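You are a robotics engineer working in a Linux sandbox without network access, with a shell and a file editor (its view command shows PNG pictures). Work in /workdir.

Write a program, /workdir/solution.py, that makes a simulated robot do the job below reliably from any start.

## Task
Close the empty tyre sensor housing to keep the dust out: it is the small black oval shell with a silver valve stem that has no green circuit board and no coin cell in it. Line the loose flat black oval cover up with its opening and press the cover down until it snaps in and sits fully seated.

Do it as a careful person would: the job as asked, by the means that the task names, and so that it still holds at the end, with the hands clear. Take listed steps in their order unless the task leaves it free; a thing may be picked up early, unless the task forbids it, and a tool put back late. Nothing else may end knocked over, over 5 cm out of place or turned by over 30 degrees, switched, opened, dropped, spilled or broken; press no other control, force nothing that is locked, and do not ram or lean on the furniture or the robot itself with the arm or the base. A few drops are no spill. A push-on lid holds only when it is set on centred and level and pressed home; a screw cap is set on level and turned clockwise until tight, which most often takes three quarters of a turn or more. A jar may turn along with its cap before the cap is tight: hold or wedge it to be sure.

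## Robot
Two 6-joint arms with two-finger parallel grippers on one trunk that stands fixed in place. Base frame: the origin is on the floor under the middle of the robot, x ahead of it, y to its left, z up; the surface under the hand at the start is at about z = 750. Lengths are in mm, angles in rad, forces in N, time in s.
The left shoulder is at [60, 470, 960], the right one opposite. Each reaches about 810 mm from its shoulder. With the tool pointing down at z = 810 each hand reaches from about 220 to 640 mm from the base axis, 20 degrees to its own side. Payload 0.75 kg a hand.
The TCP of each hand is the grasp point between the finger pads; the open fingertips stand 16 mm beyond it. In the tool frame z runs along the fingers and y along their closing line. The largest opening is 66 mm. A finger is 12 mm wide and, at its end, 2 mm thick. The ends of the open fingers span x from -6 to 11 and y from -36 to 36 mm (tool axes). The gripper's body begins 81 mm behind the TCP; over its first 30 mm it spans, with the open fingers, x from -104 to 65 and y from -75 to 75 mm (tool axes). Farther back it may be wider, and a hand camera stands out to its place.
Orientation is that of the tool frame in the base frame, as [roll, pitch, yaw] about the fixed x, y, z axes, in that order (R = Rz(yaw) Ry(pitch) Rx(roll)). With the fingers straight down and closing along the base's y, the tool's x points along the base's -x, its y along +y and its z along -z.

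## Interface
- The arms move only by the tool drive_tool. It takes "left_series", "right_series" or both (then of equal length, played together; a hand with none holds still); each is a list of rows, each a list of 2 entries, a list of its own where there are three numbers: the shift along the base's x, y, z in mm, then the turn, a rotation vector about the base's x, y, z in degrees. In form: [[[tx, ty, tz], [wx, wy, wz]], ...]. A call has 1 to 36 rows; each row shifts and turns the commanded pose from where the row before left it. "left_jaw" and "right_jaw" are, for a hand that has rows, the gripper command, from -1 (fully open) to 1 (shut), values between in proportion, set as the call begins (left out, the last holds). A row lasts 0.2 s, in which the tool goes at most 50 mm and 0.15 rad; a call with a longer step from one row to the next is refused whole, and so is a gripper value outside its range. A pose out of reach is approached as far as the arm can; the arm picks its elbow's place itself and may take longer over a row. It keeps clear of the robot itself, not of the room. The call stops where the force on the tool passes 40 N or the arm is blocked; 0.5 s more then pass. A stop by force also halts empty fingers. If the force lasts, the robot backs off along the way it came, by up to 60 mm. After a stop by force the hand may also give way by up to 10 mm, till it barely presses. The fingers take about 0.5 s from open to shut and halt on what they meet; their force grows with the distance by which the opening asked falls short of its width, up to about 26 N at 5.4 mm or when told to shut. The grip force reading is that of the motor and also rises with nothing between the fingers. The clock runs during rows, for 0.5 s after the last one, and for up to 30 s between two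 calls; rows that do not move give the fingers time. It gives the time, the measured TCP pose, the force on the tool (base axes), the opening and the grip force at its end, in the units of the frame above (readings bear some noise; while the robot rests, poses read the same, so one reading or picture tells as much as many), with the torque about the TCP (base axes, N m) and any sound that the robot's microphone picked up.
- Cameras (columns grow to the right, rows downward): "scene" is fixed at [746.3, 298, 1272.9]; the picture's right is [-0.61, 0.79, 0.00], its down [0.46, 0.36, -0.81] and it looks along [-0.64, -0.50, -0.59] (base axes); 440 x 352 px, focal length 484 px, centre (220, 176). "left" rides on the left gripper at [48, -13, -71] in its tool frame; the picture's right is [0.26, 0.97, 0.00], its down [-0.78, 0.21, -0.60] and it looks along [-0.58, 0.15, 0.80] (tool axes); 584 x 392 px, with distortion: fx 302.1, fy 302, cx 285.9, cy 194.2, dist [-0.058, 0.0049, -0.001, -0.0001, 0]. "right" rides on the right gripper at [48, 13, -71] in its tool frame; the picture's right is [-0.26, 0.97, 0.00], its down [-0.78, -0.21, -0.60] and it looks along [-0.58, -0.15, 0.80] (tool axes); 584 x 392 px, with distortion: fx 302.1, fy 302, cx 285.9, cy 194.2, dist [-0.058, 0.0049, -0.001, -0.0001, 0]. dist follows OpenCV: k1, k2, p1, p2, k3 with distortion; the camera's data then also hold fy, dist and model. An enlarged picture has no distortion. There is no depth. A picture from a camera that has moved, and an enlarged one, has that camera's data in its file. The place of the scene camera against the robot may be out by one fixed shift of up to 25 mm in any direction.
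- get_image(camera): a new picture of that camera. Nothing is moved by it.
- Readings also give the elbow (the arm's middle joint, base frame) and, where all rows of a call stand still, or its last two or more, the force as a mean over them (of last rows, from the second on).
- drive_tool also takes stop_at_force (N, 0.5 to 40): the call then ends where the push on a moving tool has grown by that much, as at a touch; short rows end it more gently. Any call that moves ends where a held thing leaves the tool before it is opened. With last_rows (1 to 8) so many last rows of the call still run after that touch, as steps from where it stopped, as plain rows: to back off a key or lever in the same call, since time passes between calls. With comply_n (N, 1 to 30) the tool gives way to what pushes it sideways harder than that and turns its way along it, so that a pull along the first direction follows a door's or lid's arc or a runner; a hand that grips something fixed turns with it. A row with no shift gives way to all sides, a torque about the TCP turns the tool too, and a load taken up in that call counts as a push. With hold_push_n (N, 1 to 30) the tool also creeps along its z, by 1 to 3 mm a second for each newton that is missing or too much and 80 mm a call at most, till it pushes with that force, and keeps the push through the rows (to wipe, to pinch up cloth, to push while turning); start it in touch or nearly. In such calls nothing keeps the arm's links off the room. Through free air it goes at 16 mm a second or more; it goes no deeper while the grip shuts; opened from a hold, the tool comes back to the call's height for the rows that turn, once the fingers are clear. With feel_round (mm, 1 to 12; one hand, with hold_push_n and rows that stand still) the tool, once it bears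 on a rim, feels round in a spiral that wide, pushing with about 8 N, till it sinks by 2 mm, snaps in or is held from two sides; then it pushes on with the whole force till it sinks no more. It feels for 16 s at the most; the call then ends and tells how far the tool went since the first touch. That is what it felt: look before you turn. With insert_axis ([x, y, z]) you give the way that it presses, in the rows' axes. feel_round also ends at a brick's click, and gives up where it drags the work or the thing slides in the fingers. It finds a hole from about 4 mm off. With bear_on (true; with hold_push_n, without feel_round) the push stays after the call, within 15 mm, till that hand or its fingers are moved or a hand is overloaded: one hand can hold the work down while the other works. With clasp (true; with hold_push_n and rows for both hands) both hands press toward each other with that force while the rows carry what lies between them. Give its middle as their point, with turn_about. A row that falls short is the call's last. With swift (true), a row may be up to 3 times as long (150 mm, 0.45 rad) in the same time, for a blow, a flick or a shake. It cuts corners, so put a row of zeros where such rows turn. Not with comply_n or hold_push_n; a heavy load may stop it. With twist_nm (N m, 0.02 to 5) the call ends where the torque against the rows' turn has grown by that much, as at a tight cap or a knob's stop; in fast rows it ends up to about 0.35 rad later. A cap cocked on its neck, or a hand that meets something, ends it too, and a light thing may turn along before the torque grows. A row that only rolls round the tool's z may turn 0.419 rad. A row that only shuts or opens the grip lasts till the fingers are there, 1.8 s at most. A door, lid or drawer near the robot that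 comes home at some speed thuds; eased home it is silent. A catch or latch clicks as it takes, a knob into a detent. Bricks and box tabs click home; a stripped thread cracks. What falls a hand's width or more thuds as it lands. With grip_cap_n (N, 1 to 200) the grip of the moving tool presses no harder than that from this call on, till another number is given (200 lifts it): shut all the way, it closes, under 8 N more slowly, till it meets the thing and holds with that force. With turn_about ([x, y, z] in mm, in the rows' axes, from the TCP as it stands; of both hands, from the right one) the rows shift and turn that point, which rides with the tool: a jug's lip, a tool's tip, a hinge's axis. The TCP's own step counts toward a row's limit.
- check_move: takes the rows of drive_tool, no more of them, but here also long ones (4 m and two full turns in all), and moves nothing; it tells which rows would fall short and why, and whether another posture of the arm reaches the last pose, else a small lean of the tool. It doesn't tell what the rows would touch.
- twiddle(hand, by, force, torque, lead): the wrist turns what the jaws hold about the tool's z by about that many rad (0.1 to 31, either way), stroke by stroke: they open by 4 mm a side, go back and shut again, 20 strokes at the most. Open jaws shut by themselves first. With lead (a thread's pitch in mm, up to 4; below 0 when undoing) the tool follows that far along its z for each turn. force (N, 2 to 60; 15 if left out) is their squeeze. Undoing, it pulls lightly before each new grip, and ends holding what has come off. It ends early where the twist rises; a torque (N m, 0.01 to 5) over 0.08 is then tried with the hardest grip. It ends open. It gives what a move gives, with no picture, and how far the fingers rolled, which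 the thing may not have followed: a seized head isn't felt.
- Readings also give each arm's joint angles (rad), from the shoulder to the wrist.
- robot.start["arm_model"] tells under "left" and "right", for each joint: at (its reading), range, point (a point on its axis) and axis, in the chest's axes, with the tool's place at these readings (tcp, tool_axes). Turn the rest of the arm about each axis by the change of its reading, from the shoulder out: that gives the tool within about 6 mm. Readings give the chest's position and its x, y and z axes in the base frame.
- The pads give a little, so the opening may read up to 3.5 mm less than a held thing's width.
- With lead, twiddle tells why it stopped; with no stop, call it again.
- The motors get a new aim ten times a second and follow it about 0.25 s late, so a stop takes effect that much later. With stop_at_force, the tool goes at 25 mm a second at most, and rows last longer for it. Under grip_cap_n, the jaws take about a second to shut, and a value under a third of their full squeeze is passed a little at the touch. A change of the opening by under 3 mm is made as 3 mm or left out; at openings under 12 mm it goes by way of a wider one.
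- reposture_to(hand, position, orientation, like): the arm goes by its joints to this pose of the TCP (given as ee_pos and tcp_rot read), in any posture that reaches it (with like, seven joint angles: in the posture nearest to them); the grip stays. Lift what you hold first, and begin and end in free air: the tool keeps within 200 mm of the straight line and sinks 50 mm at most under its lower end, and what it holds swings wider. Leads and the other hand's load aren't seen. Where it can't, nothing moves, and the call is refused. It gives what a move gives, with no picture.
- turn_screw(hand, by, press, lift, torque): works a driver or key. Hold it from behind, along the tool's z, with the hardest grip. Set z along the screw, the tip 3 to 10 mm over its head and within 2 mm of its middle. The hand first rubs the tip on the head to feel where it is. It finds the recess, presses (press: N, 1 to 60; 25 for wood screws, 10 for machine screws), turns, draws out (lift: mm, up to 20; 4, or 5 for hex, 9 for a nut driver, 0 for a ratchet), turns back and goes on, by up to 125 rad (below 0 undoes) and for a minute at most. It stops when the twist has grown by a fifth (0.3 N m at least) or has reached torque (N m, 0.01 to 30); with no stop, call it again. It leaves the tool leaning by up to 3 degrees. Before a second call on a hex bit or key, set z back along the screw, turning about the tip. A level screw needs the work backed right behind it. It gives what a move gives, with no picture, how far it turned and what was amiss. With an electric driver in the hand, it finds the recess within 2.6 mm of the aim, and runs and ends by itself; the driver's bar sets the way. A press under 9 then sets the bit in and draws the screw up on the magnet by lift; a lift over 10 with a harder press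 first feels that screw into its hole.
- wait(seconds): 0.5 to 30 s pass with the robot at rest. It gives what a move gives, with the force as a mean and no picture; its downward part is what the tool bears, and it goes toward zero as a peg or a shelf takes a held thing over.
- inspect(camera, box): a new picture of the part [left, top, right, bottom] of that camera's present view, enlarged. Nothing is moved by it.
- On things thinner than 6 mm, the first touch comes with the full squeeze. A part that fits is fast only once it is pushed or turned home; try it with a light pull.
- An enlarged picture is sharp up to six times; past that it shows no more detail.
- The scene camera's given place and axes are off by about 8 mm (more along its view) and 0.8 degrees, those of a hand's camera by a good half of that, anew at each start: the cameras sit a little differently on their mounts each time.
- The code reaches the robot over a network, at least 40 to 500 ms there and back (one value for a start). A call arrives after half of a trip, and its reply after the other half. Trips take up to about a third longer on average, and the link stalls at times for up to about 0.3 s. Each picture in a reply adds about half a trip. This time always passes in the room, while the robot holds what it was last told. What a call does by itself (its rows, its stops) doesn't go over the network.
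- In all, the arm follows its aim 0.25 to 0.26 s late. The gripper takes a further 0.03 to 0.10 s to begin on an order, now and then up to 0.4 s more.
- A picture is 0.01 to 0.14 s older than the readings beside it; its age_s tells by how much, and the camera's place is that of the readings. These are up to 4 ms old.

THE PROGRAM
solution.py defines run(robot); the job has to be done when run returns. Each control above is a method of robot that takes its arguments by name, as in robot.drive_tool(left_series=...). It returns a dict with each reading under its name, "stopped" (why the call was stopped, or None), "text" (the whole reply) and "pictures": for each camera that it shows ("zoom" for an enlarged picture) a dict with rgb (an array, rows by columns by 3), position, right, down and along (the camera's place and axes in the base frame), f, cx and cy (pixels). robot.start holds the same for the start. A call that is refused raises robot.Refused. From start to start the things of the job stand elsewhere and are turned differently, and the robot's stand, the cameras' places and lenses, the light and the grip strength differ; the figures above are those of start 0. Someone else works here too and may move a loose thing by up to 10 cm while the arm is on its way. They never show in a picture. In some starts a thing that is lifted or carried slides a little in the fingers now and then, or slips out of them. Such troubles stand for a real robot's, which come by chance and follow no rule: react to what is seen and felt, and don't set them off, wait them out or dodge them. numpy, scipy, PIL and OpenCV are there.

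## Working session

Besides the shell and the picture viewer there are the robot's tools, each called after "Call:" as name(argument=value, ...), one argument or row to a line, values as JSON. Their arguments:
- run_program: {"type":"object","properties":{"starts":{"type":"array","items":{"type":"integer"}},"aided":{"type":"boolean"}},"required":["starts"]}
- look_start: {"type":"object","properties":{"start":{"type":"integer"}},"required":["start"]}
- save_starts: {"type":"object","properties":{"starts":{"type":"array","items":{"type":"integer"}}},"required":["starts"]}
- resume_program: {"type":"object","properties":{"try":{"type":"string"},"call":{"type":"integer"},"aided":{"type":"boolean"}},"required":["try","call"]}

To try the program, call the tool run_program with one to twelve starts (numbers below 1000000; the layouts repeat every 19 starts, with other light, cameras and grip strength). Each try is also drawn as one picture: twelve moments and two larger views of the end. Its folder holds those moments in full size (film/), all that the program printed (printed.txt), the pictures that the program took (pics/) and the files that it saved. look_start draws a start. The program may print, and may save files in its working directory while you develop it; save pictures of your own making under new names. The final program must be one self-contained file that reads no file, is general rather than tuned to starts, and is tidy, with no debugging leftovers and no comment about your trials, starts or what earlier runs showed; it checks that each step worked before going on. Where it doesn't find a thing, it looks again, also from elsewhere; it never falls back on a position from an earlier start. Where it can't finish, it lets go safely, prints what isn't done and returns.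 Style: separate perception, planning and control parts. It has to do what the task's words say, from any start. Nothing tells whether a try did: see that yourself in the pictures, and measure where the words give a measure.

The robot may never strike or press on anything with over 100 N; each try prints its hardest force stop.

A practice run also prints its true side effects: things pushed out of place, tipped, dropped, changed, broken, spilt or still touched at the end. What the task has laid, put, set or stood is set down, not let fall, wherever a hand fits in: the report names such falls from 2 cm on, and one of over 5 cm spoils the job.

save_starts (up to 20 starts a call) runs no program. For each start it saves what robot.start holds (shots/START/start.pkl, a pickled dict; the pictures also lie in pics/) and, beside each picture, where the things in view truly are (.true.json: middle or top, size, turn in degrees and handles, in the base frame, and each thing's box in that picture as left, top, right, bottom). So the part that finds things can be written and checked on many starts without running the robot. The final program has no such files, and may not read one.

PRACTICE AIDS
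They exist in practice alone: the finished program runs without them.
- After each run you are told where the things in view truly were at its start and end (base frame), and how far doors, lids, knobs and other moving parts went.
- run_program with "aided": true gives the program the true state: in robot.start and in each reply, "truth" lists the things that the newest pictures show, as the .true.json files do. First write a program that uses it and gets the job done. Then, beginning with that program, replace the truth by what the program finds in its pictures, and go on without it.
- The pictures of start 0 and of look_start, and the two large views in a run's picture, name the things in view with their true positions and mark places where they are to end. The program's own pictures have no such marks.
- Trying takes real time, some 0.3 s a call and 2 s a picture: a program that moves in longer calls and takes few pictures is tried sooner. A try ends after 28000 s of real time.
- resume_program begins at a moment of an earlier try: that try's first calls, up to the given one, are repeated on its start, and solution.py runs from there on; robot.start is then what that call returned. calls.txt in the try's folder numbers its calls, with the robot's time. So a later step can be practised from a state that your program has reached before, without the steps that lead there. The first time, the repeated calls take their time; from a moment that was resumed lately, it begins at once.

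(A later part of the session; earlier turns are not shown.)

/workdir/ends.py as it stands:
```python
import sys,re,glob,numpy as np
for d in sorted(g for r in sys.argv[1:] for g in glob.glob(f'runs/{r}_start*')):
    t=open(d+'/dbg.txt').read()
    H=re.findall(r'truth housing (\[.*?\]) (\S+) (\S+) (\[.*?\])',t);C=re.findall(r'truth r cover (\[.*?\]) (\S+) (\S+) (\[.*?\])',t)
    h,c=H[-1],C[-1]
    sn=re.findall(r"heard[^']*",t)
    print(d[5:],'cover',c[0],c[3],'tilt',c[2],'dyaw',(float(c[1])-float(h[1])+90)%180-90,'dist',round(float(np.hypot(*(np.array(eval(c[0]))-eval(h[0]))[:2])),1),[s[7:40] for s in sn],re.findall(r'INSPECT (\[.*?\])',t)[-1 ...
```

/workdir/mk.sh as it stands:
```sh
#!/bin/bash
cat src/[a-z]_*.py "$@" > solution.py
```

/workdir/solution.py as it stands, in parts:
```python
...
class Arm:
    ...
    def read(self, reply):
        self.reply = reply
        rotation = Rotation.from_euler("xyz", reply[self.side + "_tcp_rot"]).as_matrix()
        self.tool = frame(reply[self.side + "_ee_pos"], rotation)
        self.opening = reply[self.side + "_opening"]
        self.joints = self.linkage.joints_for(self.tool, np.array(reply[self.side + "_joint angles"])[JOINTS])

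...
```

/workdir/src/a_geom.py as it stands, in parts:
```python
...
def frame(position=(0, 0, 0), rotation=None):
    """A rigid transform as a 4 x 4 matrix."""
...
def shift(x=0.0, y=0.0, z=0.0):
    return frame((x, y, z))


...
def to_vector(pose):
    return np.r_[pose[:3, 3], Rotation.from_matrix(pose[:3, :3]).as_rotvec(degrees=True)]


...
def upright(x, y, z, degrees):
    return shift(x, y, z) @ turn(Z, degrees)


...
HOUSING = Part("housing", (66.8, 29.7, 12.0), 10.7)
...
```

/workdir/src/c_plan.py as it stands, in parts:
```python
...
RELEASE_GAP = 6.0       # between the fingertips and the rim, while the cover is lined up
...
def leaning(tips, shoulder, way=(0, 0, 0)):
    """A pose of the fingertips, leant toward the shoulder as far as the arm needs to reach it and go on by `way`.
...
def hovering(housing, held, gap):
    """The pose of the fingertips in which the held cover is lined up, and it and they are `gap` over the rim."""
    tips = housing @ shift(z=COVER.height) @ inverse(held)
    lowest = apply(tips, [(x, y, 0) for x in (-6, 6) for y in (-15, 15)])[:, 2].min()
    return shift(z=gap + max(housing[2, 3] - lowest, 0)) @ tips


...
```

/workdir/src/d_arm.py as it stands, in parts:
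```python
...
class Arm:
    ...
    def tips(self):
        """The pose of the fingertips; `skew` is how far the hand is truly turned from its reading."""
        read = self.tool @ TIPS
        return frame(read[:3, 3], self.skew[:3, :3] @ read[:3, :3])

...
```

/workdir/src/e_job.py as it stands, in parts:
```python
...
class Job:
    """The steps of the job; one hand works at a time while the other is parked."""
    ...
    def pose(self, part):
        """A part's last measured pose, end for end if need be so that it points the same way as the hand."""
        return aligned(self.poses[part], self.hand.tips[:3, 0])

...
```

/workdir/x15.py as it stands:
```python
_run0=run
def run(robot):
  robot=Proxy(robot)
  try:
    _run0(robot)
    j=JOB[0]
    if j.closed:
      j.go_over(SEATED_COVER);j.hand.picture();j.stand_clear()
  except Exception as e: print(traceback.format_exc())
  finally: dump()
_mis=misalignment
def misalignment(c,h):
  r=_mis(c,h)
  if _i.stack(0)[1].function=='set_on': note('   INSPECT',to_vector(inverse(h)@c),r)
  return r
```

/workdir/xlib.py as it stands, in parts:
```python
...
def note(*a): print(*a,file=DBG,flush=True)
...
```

```bash
cd /workdir; cat > x16.py <<'EOF'

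# deliberate misalignment at the first placement only
OFF=[frame()];N=[0];RNG=[None]
def hover(self,ahead,gap,aside=0):
    return leaning(hovering(shift(*aside*self.poses[HOUSING][:3,1])@self.pose(HOUSING)@OFF[0]@shift(-ahead),self.hand.held,gap),self.hand.shoulder)
Job.hover=hover
def lined_up(self):
    hand=self.hand
    along,across=_mis(hand.tips@hand.held,self.pose(HOUSING)@OFF[0])
    return along<0.8 and across<0.6 and abs(hand.tips[2,3]-self.hover(0,RELEASE_GAP)[2,3])<2.5
Job.lined_up=lined_up
_lu=Job.line_up
def line_up(self):
    if RNG[0] is None: RNG[0]=np.random.default_rng(int(abs(self.home[0,3]*1000)))
    r=RNG[0]
    OFF[0]=upright(r.choice([-1,1])*r.uniform(.8,2.2),r.uniform(-.5,.5),0,r.uniform(-1,1)) if N[0]==0 else frame()
    note('OFFSET',to_vector(OFF[0]))
    _lu(self);N[0]+=1
Job.line_up=line_up
EOF
./mk.sh xlib.py x15.py x16.py
```

```text
(no output)
```

Call:
run_program(
  starts=[0,1,3,4,5,8,9,13,14,16],
  aided=true,
)

```text
start 0: the program ran to its end; ended at 198 s after 172 calls; force stops 0; side effects: none; picture: runs/072_start0/film.png
truly, at the start (base frame, mm): empty sensor housing middle [390.0, -135.0, 763.0], turned 67.0 degrees; valve nut middle [380.0, -127.0, 764.0], turned to 0.0 degrees (shut 0.0, open 720.0); sensor cover middle [450.0, 100.0, 751.0], turned -90.0 degrees; spares box lid middle [670.0, 176.0, 898.0], turned to -0.0 degrees (shut 0.0, open 150.0); old coin cell middle [650.0, -156.0, 753.0], turned -77.0 degrees; sensor board middle [656.0, -180.0, 753.0], turned -77.0 degrees; spares box middle [672.0, 185.0, 825.0], turned -21.0 degrees; zip bag flap middle [676.0, -56.0, 752.0], turned to -0.0 degrees (shut 0.0, open 120.0); zip bag middle [687.0, -70.0, 753.0], turned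 -90.0 degrees; new coin cell middle [699.0, -84.0, 753.0], turned 28.0 degrees; zip bag flap middle [716.0, -157.0, 752.0], turned to -0.0 degrees (shut 0.0, open 120.0)
truly, at the end (base frame, mm): empty sensor housing middle [391.0, -134.0, 763.0], turned 67.0 degrees; valve nut middle [380.0, -126.0, 764.0], turned to -0.0 degrees (shut 0.0, open 720.0); sensor cover middle [408.0, -142.0, 761.0], turned -113.0 degrees; bare sensor board middle [572.0, -547.0, 753.0], turned -95.0 degrees; tester button middle [600.0, -593.0, 774.0], slid to -0.0 (shut 0.0, open 2.0)
truly, parts that move: valve nut turns from 0 (shut) to 720 (open) degrees: 0 at the start, 0 to 0 on the way, -0 at the end; spares box lid turns from 0 (shut) to 150 (open) degrees: -0 at the start, -0 to -0 on the way, -0 at the end; zip bag flap turns from 0 (shut) to 120 (open) degrees: -0 at the start, -0 to -0 on the way, -0 at the end; zip bag flap turns from 0 (shut) to 120 (open) degrees: -0 at the start, -0 to -0 on the way, -0 at the end; zip bag flap turns from 0 (shut) to 120 (open) degrees: -0 at the start, -0 to -0 on the way, -0 at the end; lamp switch slides from 0 (shut) to 12 (open) mm: 12 at the start, 12 to 12 on the way, 12 at the end; tester button slides from 0 (shut) to 2 (open) mm: -0 at the start, -0 to -0 on the way, -0 at the end; zip bag flap turns from 0 (shut) to 120 (open) degrees: -0 at the start, -0 to -0 on the way, -0 at the end
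Setback: the left arm stopped in row 4 (left hand): the held thing left the tool; the commanded pose is now the measured one.

start 1: the program ran to its end; ended at 179 s after 147 calls; force stops 0; side effects: none; picture: runs/072_start1/film.png
truly, at the start (base frame, mm): empty sensor housing middle [283.0, -98.0, 763.0], turned 52.0 degrees; valve nut middle [275.0, -88.0, 764.0], turned to 0.0 degrees (shut 0.0, open 720.0); spares box lid middle [620.0, 226.0, 898.0], turned to -0.0 degrees (shut 0.0, open 150.0); sensor cover middle [400.0, 150.0, 751.0], turned -90.0 degrees; spares box middle [622.0, 234.0, 825.0], turned -21.0 degrees; old coin cell middle [600.0, -106.0, 753.0], turned -77.0 degrees; sensor board middle [606.0, -131.0, 753.0], turned -77.0 degrees; zip bag flap middle [626.0, -6.0, 752.0], turned to -0.0 degrees (shut 0.0, open 120.0); zip bag middle [637.0, -20.0, 753.0], turned -90.0 degrees; new coin cell middle [649.0, -35.0, 753.0], turned 28.0 degrees; nail brush middle [490.0, 480.0, 767.0], turned -115.0 degrees; thread spool middle [664.0, 218.0, 774.0], turned -90.0 degrees; zip bag flap middle [666.0, -107.0, 752.0], turned to -0.0 degrees (shut 0.0, open 120.0); zip bag middle [675.0, -121.0, 753.0], turned -90.0 degrees; new coin cell middle [684.0, -87.0, 755.0], turned -66.0 degrees; new coin cell middle [688.0, -134.0, 753.0], turned -132.0 degrees
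truly, at the end (base frame, mm): empty sensor housing middle [283.0, -98.0, 763.0], turned 52.0 degrees; lamp switch middle [283.0, 636.0, 786.0], slid to 12.0 (shut 0.0, open 12.0); nail brush middle [490.0, 480.0, 767.0], turned -115.0 degrees; sensor cover middle [298.0, -110.0, 761.0], turned -127.0 degrees; valve nut middle [275.0, -88.0, 764.0], turned to 0.0 degrees (shut 0.0, open 720.0); bare sensor board middle [522.0, -497.0, 753.0], turned -95.0 degrees; tester button middle [550.0, -543.0, 774.0], slid to -0.0 (shut 0.0, open 2.0); spares box lid middle [620.0, 226.0, 898.0], turned to -0.0 degrees (shut 0.0, open 150.0); spares box middle [622.0, 234.0, 825.0], turned -21.0 degrees; cell tester middle [600.0, -535.0, 764.0], turned -90.0 degrees; sponge middle [565.0, 620.0, 766.0]
truly, parts that move: valve nut turns from 0 (shut) to 720 (open) degrees: 0 at the start, 0 to 0 on the way, 0 at the end; spares box lid turns from 0 (shut) to 150 (open) degrees: -0 at the start, -0 to -0 on the way, -0 at the end; zip bag flap turns from 0 (shut) to 120 (open) degrees: -0 at the start, -0 to -0 on the way, -0 at the end; zip bag flap turns from 0 (shut) to 120 (open) degrees: -0 at the start, -0 to -0 on the way, -0 at the end; lamp switch slides from 0 (shut) to 12 (open) mm: 12 at the start, 12 to 12 on the way, 12 at the end; tester button slides from 0 (shut) to 2 (open) mm: -0 at the start, -0 to -0 on the way, -0 at the end; zip bag flap turns from 0 (shut) to 120 (open) degrees: -0 at the start, -0 to -0 on the way, -0 at the end; valve nut turns from 0 (shut) to 720 (open) degrees: 0 at the start, 0 to 0 on the way, 0 at the end
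Setback: the left arm stopped in row 4 (left hand): the held thing left the tool; the commanded pose is now the measured one.

start 3: the program ran to its end; ended at 152 s after 121 calls; force stops 0; side effects: none; picture: runs/072_start3/film.png
truly, at the start (base frame, mm): empty sensor housing middle [376.0, -116.0, 763.0], turned 152.0 degrees; sensor cover middle [400.0, 100.0, 751.0], turned -90.0 degrees; spares box lid middle [620.0, 176.0, 898.0], turned to -0.0 degrees (shut 0.0, open 150.0); valve nut middle [367.0, -126.0, 764.0], turned to 0.0 degrees (shut 0.0, open 720.0); spares box middle [622.0, 184.0, 825.0], turned -21.0 degrees; thread spool middle [664.0, 168.0, 774.0], turned -90.0 degrees; nail brush middle [490.0, 430.0, 767.0], turned -115.0 degrees; old coin cell middle [600.0, -156.0, 753.0], turned -77.0 degrees; zip bag flap middle [626.0, -56.0, 752.0], turned to -0.0 degrees (shut 0.0, open 120.0); sensor board middle [606.0, -181.0, 753.0], turned -77.0 degrees; zip bag middle [637.0, -70.0, 753.0], turned -90.0 degrees; old coin cell middle [696.0, -13.0, 755.0], turned -83.0 degrees; new coin cell middle [649.0, -85.0, 753.0], turned 28.0 degrees; open tyre sensor middle [716.0, -24.0, 763.0], turned -83.0 degrees; sensor board middle [699.0, -38.0, 755.0], turned -83.0 degrees; zip bag flap middle [666.0, -157.0, 752.0], turned to -0.0 degrees (shut 0.0, open 120.0)
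truly, at the end (base frame, mm): empty sensor housing middle [378.0, -114.0, 763.0], turned 153.0 degrees; nail brush middle [490.0, 430.0, 767.0], turned -115.0 degrees; valve nut middle [369.0, -124.0, 764.0], turned to 0.0 degrees (shut 0.0, open 720.0); sensor cover middle [386.0, -97.0, 761.0], turned 153.0 degrees; bare sensor board middle [522.0, -547.0, 753.0], turned -95.0 degrees; sponge middle [565.0, 570.0, 766.0]; spares box lid middle [620.0, 176.0, 898.0], turned to -0.0 degrees (shut 0.0, open 150.0); spares box middle [622.0, 184.0, 825.0], turned -21.0 degrees; cell tester middle [600.0, -585.0, 764.0], turned -90.0 degrees
truly, parts that move: spares box lid turns from 0 (shut) to 150 (open) degrees: -0 at the start, -0 to -0 on the way, -0 at the end; valve nut turns from 0 (shut) to 720 (open) degrees: 0 at the start, 0 to 0 on the way, 0 at the end; zip bag flap turns from 0 (shut) to 120 (open) degrees: -0 at the start, -0 to -0 on the way, -0 at the end; zip bag flap turns from 0 (shut) to 120 (open) degrees: -0 at the start, -0 to -0 on the way, -0 at the end; lamp switch slides from 0 (shut) to 12 (open) mm: 12 at the start, 12 to 12 on the way, 12 at the end; tester button slides from 0 (shut) to 2 (open) mm: -0 at the start, -0 to -0 on the way, -0 at the end; zip bag flap turns from 0 (shut) to 120 (open) degrees: -0 at the start, -0 to -0 on the way, -0 at the end; valve nut turns from 0 (shut) to 720 (open) degrees: 0 at the start, 0 to 0 on the way, 0 at the end

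start 4: the program ran to its end; ended at 425 s after 411 calls; force stops 0; side effects: none; picture: runs/072_start4/film.png
truly, at the start (base frame, mm): empty sensor housing middle [381.0, -95.0, 763.0], turned -102.0 degrees; sensor cover middle [400.0, 100.0, 751.0], turned -90.0 degrees; spares box lid middle [620.0, 176.0, 898.0], turned to -0.0 degrees (shut 0.0, open 150.0); spares box middle [622.0, 184.0, 825.0], turned -21.0 degrees; valve nut middle [393.0, -101.0, 764.0], turned to 0.0 degrees (shut 0.0, open 720.0); old coin cell middle [600.0, -156.0, 753.0], turned -77.0 degrees; zip bag flap middle [626.0, -56.0, 752.0], turned to -0.0 degrees (shut 0.0, open 120.0); sensor board middle [606.0, -181.0, 753.0], turned -77.0 degrees; zip bag middle [637.0, -70.0, 753.0], turned -90.0 degrees; old coin cell middle [696.0, -13.0, 755.0], turned -83.0 degrees; new coin cell middle [649.0, -85.0, 753.0], turned 28.0 degrees; open tyre sensor middle [716.0, -24.0, 763.0], turned -83.0 degrees; sensor board middle [699.0, -38.0, 755.0], turned -83.0 degrees
truly, at the end (base frame, mm): empty sensor housing middle [379.0, -91.0, 763.0], turned -97.0 degrees; lamp switch middle [283.0, 586.0, 786.0], slid to 12.0 (shut 0.0, open 12.0); nail brush middle [490.0, 430.0, 767.0], turned -115.0 degrees; sensor cover middle [360.0, -89.0, 761.0], turned -97.0 degrees; valve nut middle [392.0, -96.0, 764.0], turned to 0.0 degrees (shut 0.0, open 720.0); bare sensor board middle [522.0, -547.0, 753.0], turned -95.0 degrees; sponge middle [565.0, 570.0, 766.0]; spares box lid middle [620.0, 176.0, 898.0], turned to -0.0 degrees (shut 0.0, open 150.0); marker pen middle [490.0, 680.0, 759.0], turned -15.0 degrees; spares box middle [622.0, 184.0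, 825.0], turned -21.0 degrees
truly, parts that move: spares box lid turns from 0 (shut) to 150 (open) degrees: -0 at the start, -0 to -0 on the way, -0 at the end; valve nut turns from 0 (shut) to 720 (open) degrees: 0 at the start, 0 to 0 on the way, 0 at the end; zip bag flap turns from 0 (shut) to 120 (open) degrees: -0 at the start, -0 to -0 on the way, -0 at the end; lamp switch slides from 0 (shut) to 12 (open) mm: 12 at the start, 12 to 12 on the way, 12 at the end; tester button slides from 0 (shut) to 2 (open) mm: -0 at the start, -0 to -0 on the way, -0 at the end; valve nut turns from 0 (shut) to 720 (open) degrees: 0 at the start, 0 to 0 on the way, 0 at the end; valve nut turns from 0 (shut) to 720 (open) degrees: 0 at the start, 0 to 0 on the way, 0 at the end; zip bag flap turns from 0 (shut) to 120 (open) degrees: -0 at the start, -0 to -0 on the way, -0 at the end
Setback: the cover lies askew on the housing.
Setback: the fingers missed the cover at the housing.

start 5: the program ran to its end; ended at 106 s after 79 calls; force stops 0; side effects: none; picture: runs/072_start5/film.png
truly, at the start (base frame, mm): empty sensor housing middle [326.0, 21.0, 763.0], turned 22.0 degrees; valve nut middle [324.0, 34.0, 764.0], turned to 0.0 degrees (shut 0.0, open 720.0); sensor cover middle [450.0, 100.0, 751.0], turned -90.0 degrees; nail brush middle [540.0, 430.0, 767.0], turned -115.0 degrees; spares box lid middle [670.0, 176.0, 898.0], turned to -0.0 degrees (shut 0.0, open 150.0); spares box middle [672.0, 184.0, 825.0], turned -21.0 degrees; old coin cell middle [650.0, -156.0, 753.0], turned -77.0 degrees; sensor board middle [656.0, -181.0, 753.0], turned -77.0 degrees; zip bag flap middle [676.0, -56.0, 752.0], turned to -0.0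 degrees (shut 0.0, open 120.0); zip bag middle [687.0, -70.0, 753.0], turned -90.0 degrees; sponge middle [615.0, 570.0, 766.0]; new coin cell middle [699.0, -85.0, 753.0], turned 28.0 degrees
truly, at the end (base frame, mm): empty sensor housing middle [326.0, 20.0, 763.0], turned 22.0 degrees; nail brush middle [540.0, 430.0, 767.0], turned -115.0 degrees; valve nut middle [324.0, 34.0, 764.0], turned to 0.0 degrees (shut 0.0, open 720.0); bare sensor board middle [572.0, -547.0, 753.0], turned -95.0 degrees; sensor cover middle [333.0, 3.0, 761.0], turned 22.0 degrees; tester button middle [600.0, -593.0, 774.0], slid to -0.0 (shut 0.0, open 2.0)
truly, parts that move: valve nut turns from 0 (shut) to 720 (open) degrees: 0 at the start, 0 to 0 on the way, 0 at the end; spares box lid turns from 0 (shut) to 150 (open) degrees: -0 at the start, -0 to -0 on the way, -0 at the end; zip bag flap turns from 0 (shut) to 120 (open) degrees: -0 at the start, -0 to -0 on the way, -0 at the end; lamp switch slides from 0 (shut) to 12 (open) mm: 12 at the start, 12 to 12 on the way, 12 at the end; tester button slides from 0 (shut) to 2 (open) mm: -0 at the start, -0 to -0 on the way, -0 at the end; valve nut turns from 0 (shut) to 720 (open) degrees: 0 at the start, 0 to 0 on the way, 0 at the end; valve nut turns from 0 (shut) to 720 (open) degrees: 0 at the start, 0 to 0 on the way, 0 at the end; valve nut turns from 0 (shut) to 720 (open) degrees: 0 at the start, 0 to 0 on the way, 0 at the end

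start 8: the program ran to its end; ended at 173 s after 135 calls; force stops 0; side effects: none; picture: runs/072_start8/film.png
truly, at the start (base frame, mm): empty sensor housing middle [342.0, -159.0, 763.0], turned 59.0 degrees; sensor cover middle [400.0, 50.0, 751.0], turned -90.0 degrees; spares box lid middle [620.0, 126.0, 898.0], turned to -0.0 degrees (shut 0.0, open 150.0); spares box middle [622.0, 134.0, 825.0], turned -21.0 degrees; valve nut middle [332.0, -150.0, 764.0], turned to 0.0 degrees (shut 0.0, open 720.0); nail brush middle [490.0, 380.0, 767.0], turned -115.0 degrees; old coin cell middle [600.0, -206.0, 753.0], turned -77.0 degrees; sensor board middle [606.0, -231.0, 753.0], turned -77.0 degrees; zip bag flap middle [626.0, -106.0, 752.0], turned to -0.0 degrees (shut 0.0, open 120.0); zip bag middle [637.0, -120.0, 753.0], turned -90.0 degrees; old coin cell middle [696.0, -63.0, 755.0], turned -83.0 degrees; new coin cell middle [649.0, -135.0, 753.0], turned 28.0 degrees; open tyre sensor middle [716.0, -74.0, 763.0], turned -83.0 degrees; sensor board middle [699.0, -88.0, 755.0], turned -83.0 degrees; zip bag flap middle [666.0, -207.0, 752.0], turned to -0.0 degrees (shut 0.0, open 120.0); zip bag middle [675.0, -221.0, 753.0], turned -90.0 degrees
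truly, at the end (base frame, mm): empty sensor housing middle [343.0, -158.0, 763.0], turned 60.0 degrees; lamp switch middle [283.0, 536.0, 786.0], slid to 12.0 (shut 0.0, open 12.0); nail brush middle [490.0, 380.0, 767.0], turned -115.0 degrees; sensor cover middle [360.0, -168.0, 761.0], turned -120.0 degrees; valve nut middle [334.0, -148.0, 764.0], turned to 0.0 degrees (shut 0.0, open 720.0); sponge middle [565.0, 520.0, 766.0]; marker pen middle [490.0, 630.0, 759.0], turned -15.0 degrees; bare sensor board middle [522.0, -597.0, 753.0], turned -95.0 degrees; sensor board middle [606.0, -231.0, 753.0], turned -77.0 degrees; old coin cell middle [600.0, -206.0, 753.0], turned -77.0 degrees
truly, parts that move: spares box lid turns from 0 (shut) to 150 (open) degrees: -0 at the start, -0 to -0 on the way, -0 at the end; valve nut turns from 0 (shut) to 720 (open) degrees: 0 at the start, 0 to 0 on the way, 0 at the end; zip bag flap turns from 0 (shut) to 120 (open) degrees: -0 at the start, -0 to -0 on the way, -0 at the end; zip bag flap turns from 0 (shut) to 120 (open) degrees: -0 at the start, -0 to -0 on the way, -0 at the end; lamp switch slides from 0 (shut) to 12 (open) mm: 12 at the start, 12 to 12 on the way, 12 at the end; zip bag flap turns from 0 (shut) to 120 (open) degrees: -0 at the start, -0 to -0 on the way, -0 at the end; zip bag flap turns from 0 (shut) to 120 (open) degrees: -0 at the start, -0 to -0 on the way, -0 at the end; tester button slides from 0 (shut) to 2 (open) mm: -0 at the start, -0 to -0 on the way, -0 at the end

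start 9: the program ran to its end; ended at 137 s after 112 calls; force stops 0; side effects: none; picture: runs/072_start9/film.png
truly, at the start (base frame, mm): empty sensor housing middle [376.0, -121.0, 763.0], turned -171.0 degrees; valve nut middle [375.0, -134.0, 764.0], turned to 0.0 degrees (shut 0.0, open 720.0); sensor cover middle [400.0, 150.0, 751.0], turned -90.0 degrees; spares box lid middle [620.0, 226.0, 898.0], turned to -0.0 degrees (shut 0.0, open 150.0); sensor board middle [606.0, -131.0, 753.0], turned -77.0 degrees; old coin cell middle [600.0, -106.0, 753.0], turned -77.0 degrees; spares box middle [622.0, 234.0, 825.0], turned -21.0 degrees; zip bag flap middle [666.0, -107.0, 752.0], turned to -0.0 degrees (shut 0.0, open 120.0); zip bag middle [675.0, -121.0, 753.0], turned -90.0 degrees; new coin cell middle [688.0, -134.0, 753.0], turned -132.0 degrees; new coin cell middle [684.0, -87.0, 755.0], turned -66.0 degrees; zip bag middle [699.0, -73.0, 755.0], turned -90.0 degrees; bare sensor board middle [522.0, -497.0, 753.0], turned -95.0 degrees; zip bag flap middle [710.0, -61.0, 755.0], turned to -0.0 degrees (shut 0.0, open 120.0); thread spool middle [664.0, 218.0, 774.0], turned -90.0 degrees; zip bag middle [730.0, -133.0, 753.0], turned -90.0 degrees
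truly, at the end (base frame, mm): empty sensor housing middle [376.0, -121.0, 763.0], turned -171.0 degrees; valve nut middle [374.0, -134.0, 764.0], turned to 0.0 degrees (shut 0.0, open 720.0); bare sensor board middle [522.0, -497.0, 753.0], turned -95.0 degrees; sensor cover middle [373.0, -102.0, 761.0], turned -171.0 degrees; tester button middle [550.0, -543.0, 774.0], slid to -0.0 (shut 0.0, open 2.0); new coin cell middle [511.0, -602.0, 753.0], turned -50.0 degrees; spares box lid middle [620.0, 226.0, 898.0], turned to -0.0 degrees (shut 0.0, open 150.0); spares box middle [622.0, 234.0, 825.0], turned -21.0 degrees; cell tester middle [600.0, -535.0, 764.0], turned -90.0 degrees
truly, parts that move: valve nut turns from 0 (shut) to 720 (open) degrees: 0 at the start, 0 to 0 on the way, 0 at the end; spares box lid turns from 0 (shut) to 150 (open) degrees: -0 at the start, -0 to -0 on the way, -0 at the end; zip bag flap turns from 0 (shut) to 120 (open) degrees: -0 at the start, -0 to -0 on the way, -0 at the end; zip bag flap turns from 0 (shut) to 120 (open) degrees: -0 at the start, -0 to -0 on the way, -0 at the end; lamp switch slides from 0 (shut) to 12 (open) mm: 12 at the start, 12 to 12 on the way, 12 at the end; tester button slides from 0 (shut) to 2 (open) mm: -0 at the start, -0 to -0 on the way, -0 at the end; valve nut turns from 0 (shut) to 720 (open) degrees: 0 at the start, 0 to 0 on the way, 0 at the end; zip bag flap turns from 0 (shut) to 120 (open) degrees: -0 at the start, -0 to -0 on the way, -0 at the end

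start 13: the program ran to its end; ended at 527 s after 360 calls; force stops 0; side effects: none; picture: runs/072_start13/film.png
truly, at the start (base frame, mm): empty sensor housing middle [458.0, 34.0, 763.0], turned 42.0 degrees; sensor cover middle [400.0, 150.0, 751.0], turned -90.0 degrees; spares box lid middle [620.0, 226.0, 898.0], turned to -0.0 degrees (shut 0.0, open 150.0); valve nut middle [452.0, 46.0, 764.0], turned to 0.0 degrees (shut 0.0, open 720.0); spares box middle [622.0, 234.0, 825.0], turned -21.0 degrees; nail brush middle [490.0, 480.0, 767.0], turned -115.0 degrees; old coin cell middle [600.0, -106.0, 753.0], turned -77.0 degrees; sensor board middle [606.0, -131.0, 753.0], turned -77.0 degrees; zip bag middle [637.0, -20.0, 753.0], turned -90.0 degrees; new coin cell middle [649.0, -35.0, 753.0], turned 28.0 degrees; zip bag flap middle [666.0, -107.0, 752.0], turned to -0.0 degrees (shut 0.0, open 120.0); new coin cell middle [684.0, -87.0, 755.0], turned -66.0 degrees; zip bag middle [675.0, -121.0, 753.0], turned -90.0 degrees; zip bag middle [699.0, -73.0, 755.0], turned -90.0 degrees; new coin cell middle [688.0, -134.0, 753.0], turned -132.0 degrees; zip bag flap middle [710.0, -61.0, 755.0], turned to -0.0 degrees (shut 0.0, open 120.0)
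truly, at the end (base frame, mm): empty sensor housing middle [458.0, 35.0, 763.0], turned 45.0 degrees; nail brush middle [490.0, 480.0, 767.0], turned -115.0 degrees; bare sensor board middle [522.0, -497.0, 753.0], turned -95.0 degrees; tester button middle [550.0, -543.0, 774.0], slid to -0.0 (shut 0.0, open 2.0); new coin cell middle [511.0, -602.0, 753.0], turned -50.0 degrees; spares box lid middle [620.0, 226.0, 898.0], turned to -0.0 degrees (shut 0.0, open 150.0); spares box middle [622.0, 234.0, 825.0], turned -21.0 degrees; cell tester middle [600.0, -535.0, 764.0], turned -90.0 degrees; reader switch middle [559.0, -630.0, 777.0], slid to 0.0 (shut 0.0, open 12.0); valve nut middle [451.0, 46.0, 764.0], turned to 0.0 degrees (shut 0.0, open 720.0); sponge middle [565.0, 620.0, 766.0]
truly, parts that move: spares box lid turns from 0 (shut) to 150 (open) degrees: -0 at the start, -0 to -0 on the way, -0 at the end; valve nut turns from 0 (shut) to 720 (open) degrees: 0 at the start, 0 to 0 on the way, 0 at the end; zip bag flap turns from 0 (shut) to 120 (open) degrees: -0 at the start, -0 to -0 on the way, -0 at the end; zip bag flap turns from 0 (shut) to 120 (open) degrees: -0 at the start, -0 to -0 on the way, -0 at the end; lamp switch slides from 0 (shut) to 12 (open) mm: 12 at the start, 12 to 12 on the way, 12 at the end; zip bag flap turns from 0 (shut) to 120 (open) degrees: -0 at the start, -0 to -0 on the way, -0 at the end; tester button slides from 0 (shut) to 2 (open) mm: -0 at the start, -0 to -0 on the way, -0 at the end; reader switch slides from 0 (shut) to 12 (open) mm: 0 at the start, 0 to 0 on the way, 0 at the end
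Setback: the cover lies askew on the housing.

start 14: the program ran to its end; ended at 150 s after 121 calls; force stops 0; side effects: none; picture: runs/072_start14/film.png
truly, at the start (base frame, mm): empty sensor housing middle [423.0, -122.0, 763.0], turned -167.0 degrees; valve nut middle [423.0, -135.0, 764.0], turned to 0.0 degrees (shut 0.0, open 720.0); sensor cover middle [400.0, 100.0, 751.0], turned -90.0 degrees; spares box lid middle [620.0, 176.0, 898.0], turned to -0.0 degrees (shut 0.0, open 150.0); old coin cell middle [600.0, -156.0, 753.0], turned -77.0 degrees; sensor board middle [606.0, -180.0, 753.0], turned -77.0 degrees; spares box middle [622.0, 185.0, 825.0], turned -21.0 degrees; zip bag flap middle [626.0, -56.0, 752.0], turned to -0.0 degrees (shut 0.0, open 120.0); zip bag flap middle [666.0, -157.0, 752.0], turned to -0.0 degrees (shut 0.0, open 120.0); new coin cell middle [649.0, -84.0, 753.0], turned 28.0 degrees; zip bag middle [637.0, -70.0, 753.0], turned -90.0 degrees; zip bag middle [675.0, -171.0, 753.0], turned -90.0 degrees; nail brush middle [490.0, 430.0, 767.0], turned -115.0 degrees; new coin cell middle [684.0, -137.0, 755.0], turned -65.0 degrees; thread spool middle [664.0, 168.0, 774.0], turned -90.0 degrees; new coin cell middle [688.0, -184.0, 753.0], turned -132.0 degrees
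truly, at the end (base frame, mm): empty sensor housing middle [423.0, -122.0, 763.0], turned -167.0 degrees; nail brush middle [490.0, 430.0, 767.0], turned -115.0 degrees; valve nut middle [423.0, -135.0, 764.0], turned to 0.0 degrees (shut 0.0, open 720.0); sensor cover middle [419.0, -103.0, 761.0], turned -166.0 degrees; bare sensor board middle [522.0, -547.0, 753.0], turned -95.0 degrees; tester button middle [550.0, -593.0, 774.0], slid to -0.0 (shut 0.0, open 2.0); sponge middle [565.0, 570.0, 766.0]; spares box lid middle [620.0, 176.0, 898.0], turned to -0.0 degrees (shut 0.0, open 150.0); new coin cell middle [511.0, -652.0, 753.0], turned -50.0 degrees; spares box middle [622.0, 185.0, 825.0], turned -21.0 degrees
truly, parts that move: valve nut turns from 0 (shut) to 720 (open) degrees: 0 at the start, 0 to 0 on the way, 0 at the end; spares box lid turns from 0 (shut) to 150 (open) degrees: -0 at the start, -0 to -0 on the way, -0 at the end; zip bag flap turns from 0 (shut) to 120 (open) degrees: -0 at the start, -0 to -0 on the way, -0 at the end; zip bag flap turns from 0 (shut) to 120 (open) degrees: -0 at the start, -0 to -0 on the way, -0 at the end; zip bag flap turns from 0 (shut) to 120 (open) degrees: -0 at the start, -0 to -0 on the way, -0 at the end; lamp switch slides from 0 (shut) to 12 (open) mm: 12 at the start, 12 to 12 on the way, 12 at the end; tester button slides from 0 (shut) to 2 (open) mm: -0 at the start, -0 to -0 on the way, -0 at the end; zip bag flap turns from 0 (shut) to 120 (open) degrees: -0 at the start, -0 to -0 on the way, -0 at the end

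start 16: the program ran to its end; ended at 313 s after 280 calls; force stops 0; side effects: none; picture: runs/072_start16/film.png
truly, at the start (base frame, mm): empty sensor housing middle [370.0, -152.0, 763.0], turned -121.0 degrees; valve nut middle [380.0, -161.0, 764.0], turned to 0.0 degrees (shut 0.0, open 720.0); sensor cover middle [400.0, 50.0, 751.0], turned -90.0 degrees; old coin cell middle [600.0, -206.0, 753.0], turned -77.0 degrees; sensor board middle [606.0, -230.0, 753.0], turned -77.0 degrees; spares box lid middle [620.0, 126.0, 898.0], turned to -0.0 degrees (shut 0.0, open 150.0); zip bag flap middle [666.0, -207.0, 752.0], turned to -0.0 degrees (shut 0.0, open 120.0); new coin cell middle [649.0, -134.0, 753.0], turned 28.0 degrees; zip bag middle [675.0, -221.0, 753.0], turned -90.0 degrees; spares box middle [622.0, 135.0, 825.0], turned -21.0 degrees; new coin cell middle [688.0, -234.0, 753.0], turned -132.0 degrees; new coin cell middle [684.0, -187.0, 755.0], turned -65.0 degrees; zip bag middle [699.0, -173.0, 755.0], turned -90.0 degrees; zip bag flap middle [710.0, -161.0, 755.0], turned to -0.0 degrees (shut 0.0, open 120.0); zip bag middle [730.0, -233.0, 753.0], turned -90.0 degrees; nail brush middle [490.0, 380.0, 767.0], turned -115.0 degrees
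truly, at the end (base frame, mm): empty sensor housing middle [371.0, -144.0, 763.0], turned -117.0 degrees; lamp switch middle [283.0, 536.0, 786.0], slid to 12.0 (shut 0.0, open 12.0); nail brush middle [490.0, 380.0, 767.0], turned -115.0 degrees; valve nut middle [381.0, -153.0, 764.0], turned to 0.0 degrees (shut 0.0, open 720.0); sensor cover middle [354.0, -136.0, 761.0], turned -117.0 degrees; sponge middle [565.0, 520.0, 766.0]; marker pen middle [490.0, 630.0, 759.0], turned -15.0 degrees; bare sensor board middle [522.0, -597.0, 753.0], turned -95.0 degrees
truly, parts that move: valve nut turns from 0 (shut) to 720 (open) degrees: 0 at the start, 0 to 0 on the way, 0 at the end; spares box lid turns from 0 (shut) to 150 (open) degrees: -0 at the start, -0 to -0 on the way, -0 at the end; zip bag flap turns from 0 (shut) to 120 (open) degrees: -0 at the start, -0 to -0 on the way, -0 at the end; zip bag flap turns from 0 (shut) to 120 (open) degrees: -0 at the start, -0 to -0 on the way, -0 at the end; lamp switch slides from 0 (shut) to 12 (open) mm: 12 at the start, 12 to 12 on the way, 12 at the end; tester button slides from 0 (shut) to 2 (open) mm: -0 at the start, -0 to -0 on the way, -0 at the end; valve nut turns from 0 (shut) to 720 (open) degrees: 0 at the start, 0 to 0 on the way, 0 at the end; valve nut turns from 0 (shut) to 720 (open) degrees: 0 at the start, 0 to 0 on the way, 0 at the end
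Setback: the cover lies askew on the housing.
```

```bash
cd /workdir && cat mk.sh && ./mk.sh && awk 'length>120' solution.py | head && wc solution.py && python3 -c "import ast;ast.parse(open('solution.py').read())" && cp solution.py old/final_073.py && grep -n "truth\|dbg\|open(" solution.py | head; python3 ends.py 072 | tail -30
```

```text
#!/bin/bash
cat src/[a-z]_*.py "$@" > solution.py
 1429  8155 67113 solution.py
072_start0 cover [408.0, -142.0, 761.0] [759.0, 762.0] tilt 0 dyaw 0.0 dist 18.8 ['snap'] ['[ 0.18  0.42  2.5   0.    0.   -0.79]']
072_start1 cover [298.0, -110.0, 761.0] [759.0, 763.0] tilt 0 dyaw 1.0 dist 19.2 ['snap'] ['[ 0.06 -0.11  2.5  -0.   -0.01  0.97]']
072_start13 cover [472.0, 21.0, 761.0] [759.0, 762.0] tilt 0 dyaw 0.0 dist 19.8 ['snap'] ['[-0.29  0.29  2.5  -0.   -0.01  0.02]']
072_start14 cover [419.0, -103.0, 761.0] [759.0, 762.0] tilt 0 dyaw 1.0 dist 19.4 ['snap'] ['[ 0.33 -0.28  2.5   0.   -0.03  0.55]']
072_start16 cover [354.0, -136.0, 761.0] [759.0, 762.0] tilt 0 dyaw 0.0 dist 18.8 ['snap'] ['[-0.57 -0.19  2.5   0.   -0.02 -0.6 ]']
072_start3 cover [386.0, -97.0, 761.0] [759.0, 763.0] tilt 0 dyaw 0.0 dist 18.8 ['snap'] ['[ 0.2  -0.02  2.5   0.    0.01  0.53]']
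072_start4 cover [360.0, -89.0, 761.0] [759.0, 762.0] tilt 0 dyaw 0.0 dist 19.1 ['snap'] ['[-1.03  0.25  2.5   0.    0.01 -0.61]']
072_start5 cover [333.0, 3.0, 761.0] [759.0, 762.0] tilt 0 dyaw 0.0 dist 18.4 ['snap'] ['[-0.35  0.66  2.5  -0.   -0.02 -0.37]']
072_start8 cover [360.0, -168.0, 761.0] [759.0, 762.0] tilt 0 dyaw 0.0 dist 19.7 ['snap'] ['[-0.58 -0.17  2.5   0.   -0.03  0.53]']
072_start9 cover [373.0, -102.0, 761.0] [759.0, 762.0] tilt 0 dyaw 0.0 dist 19.2 ['snap'] ['[ 0.14 -0.29  2.5   0.01 -0.03  0.17]']
```

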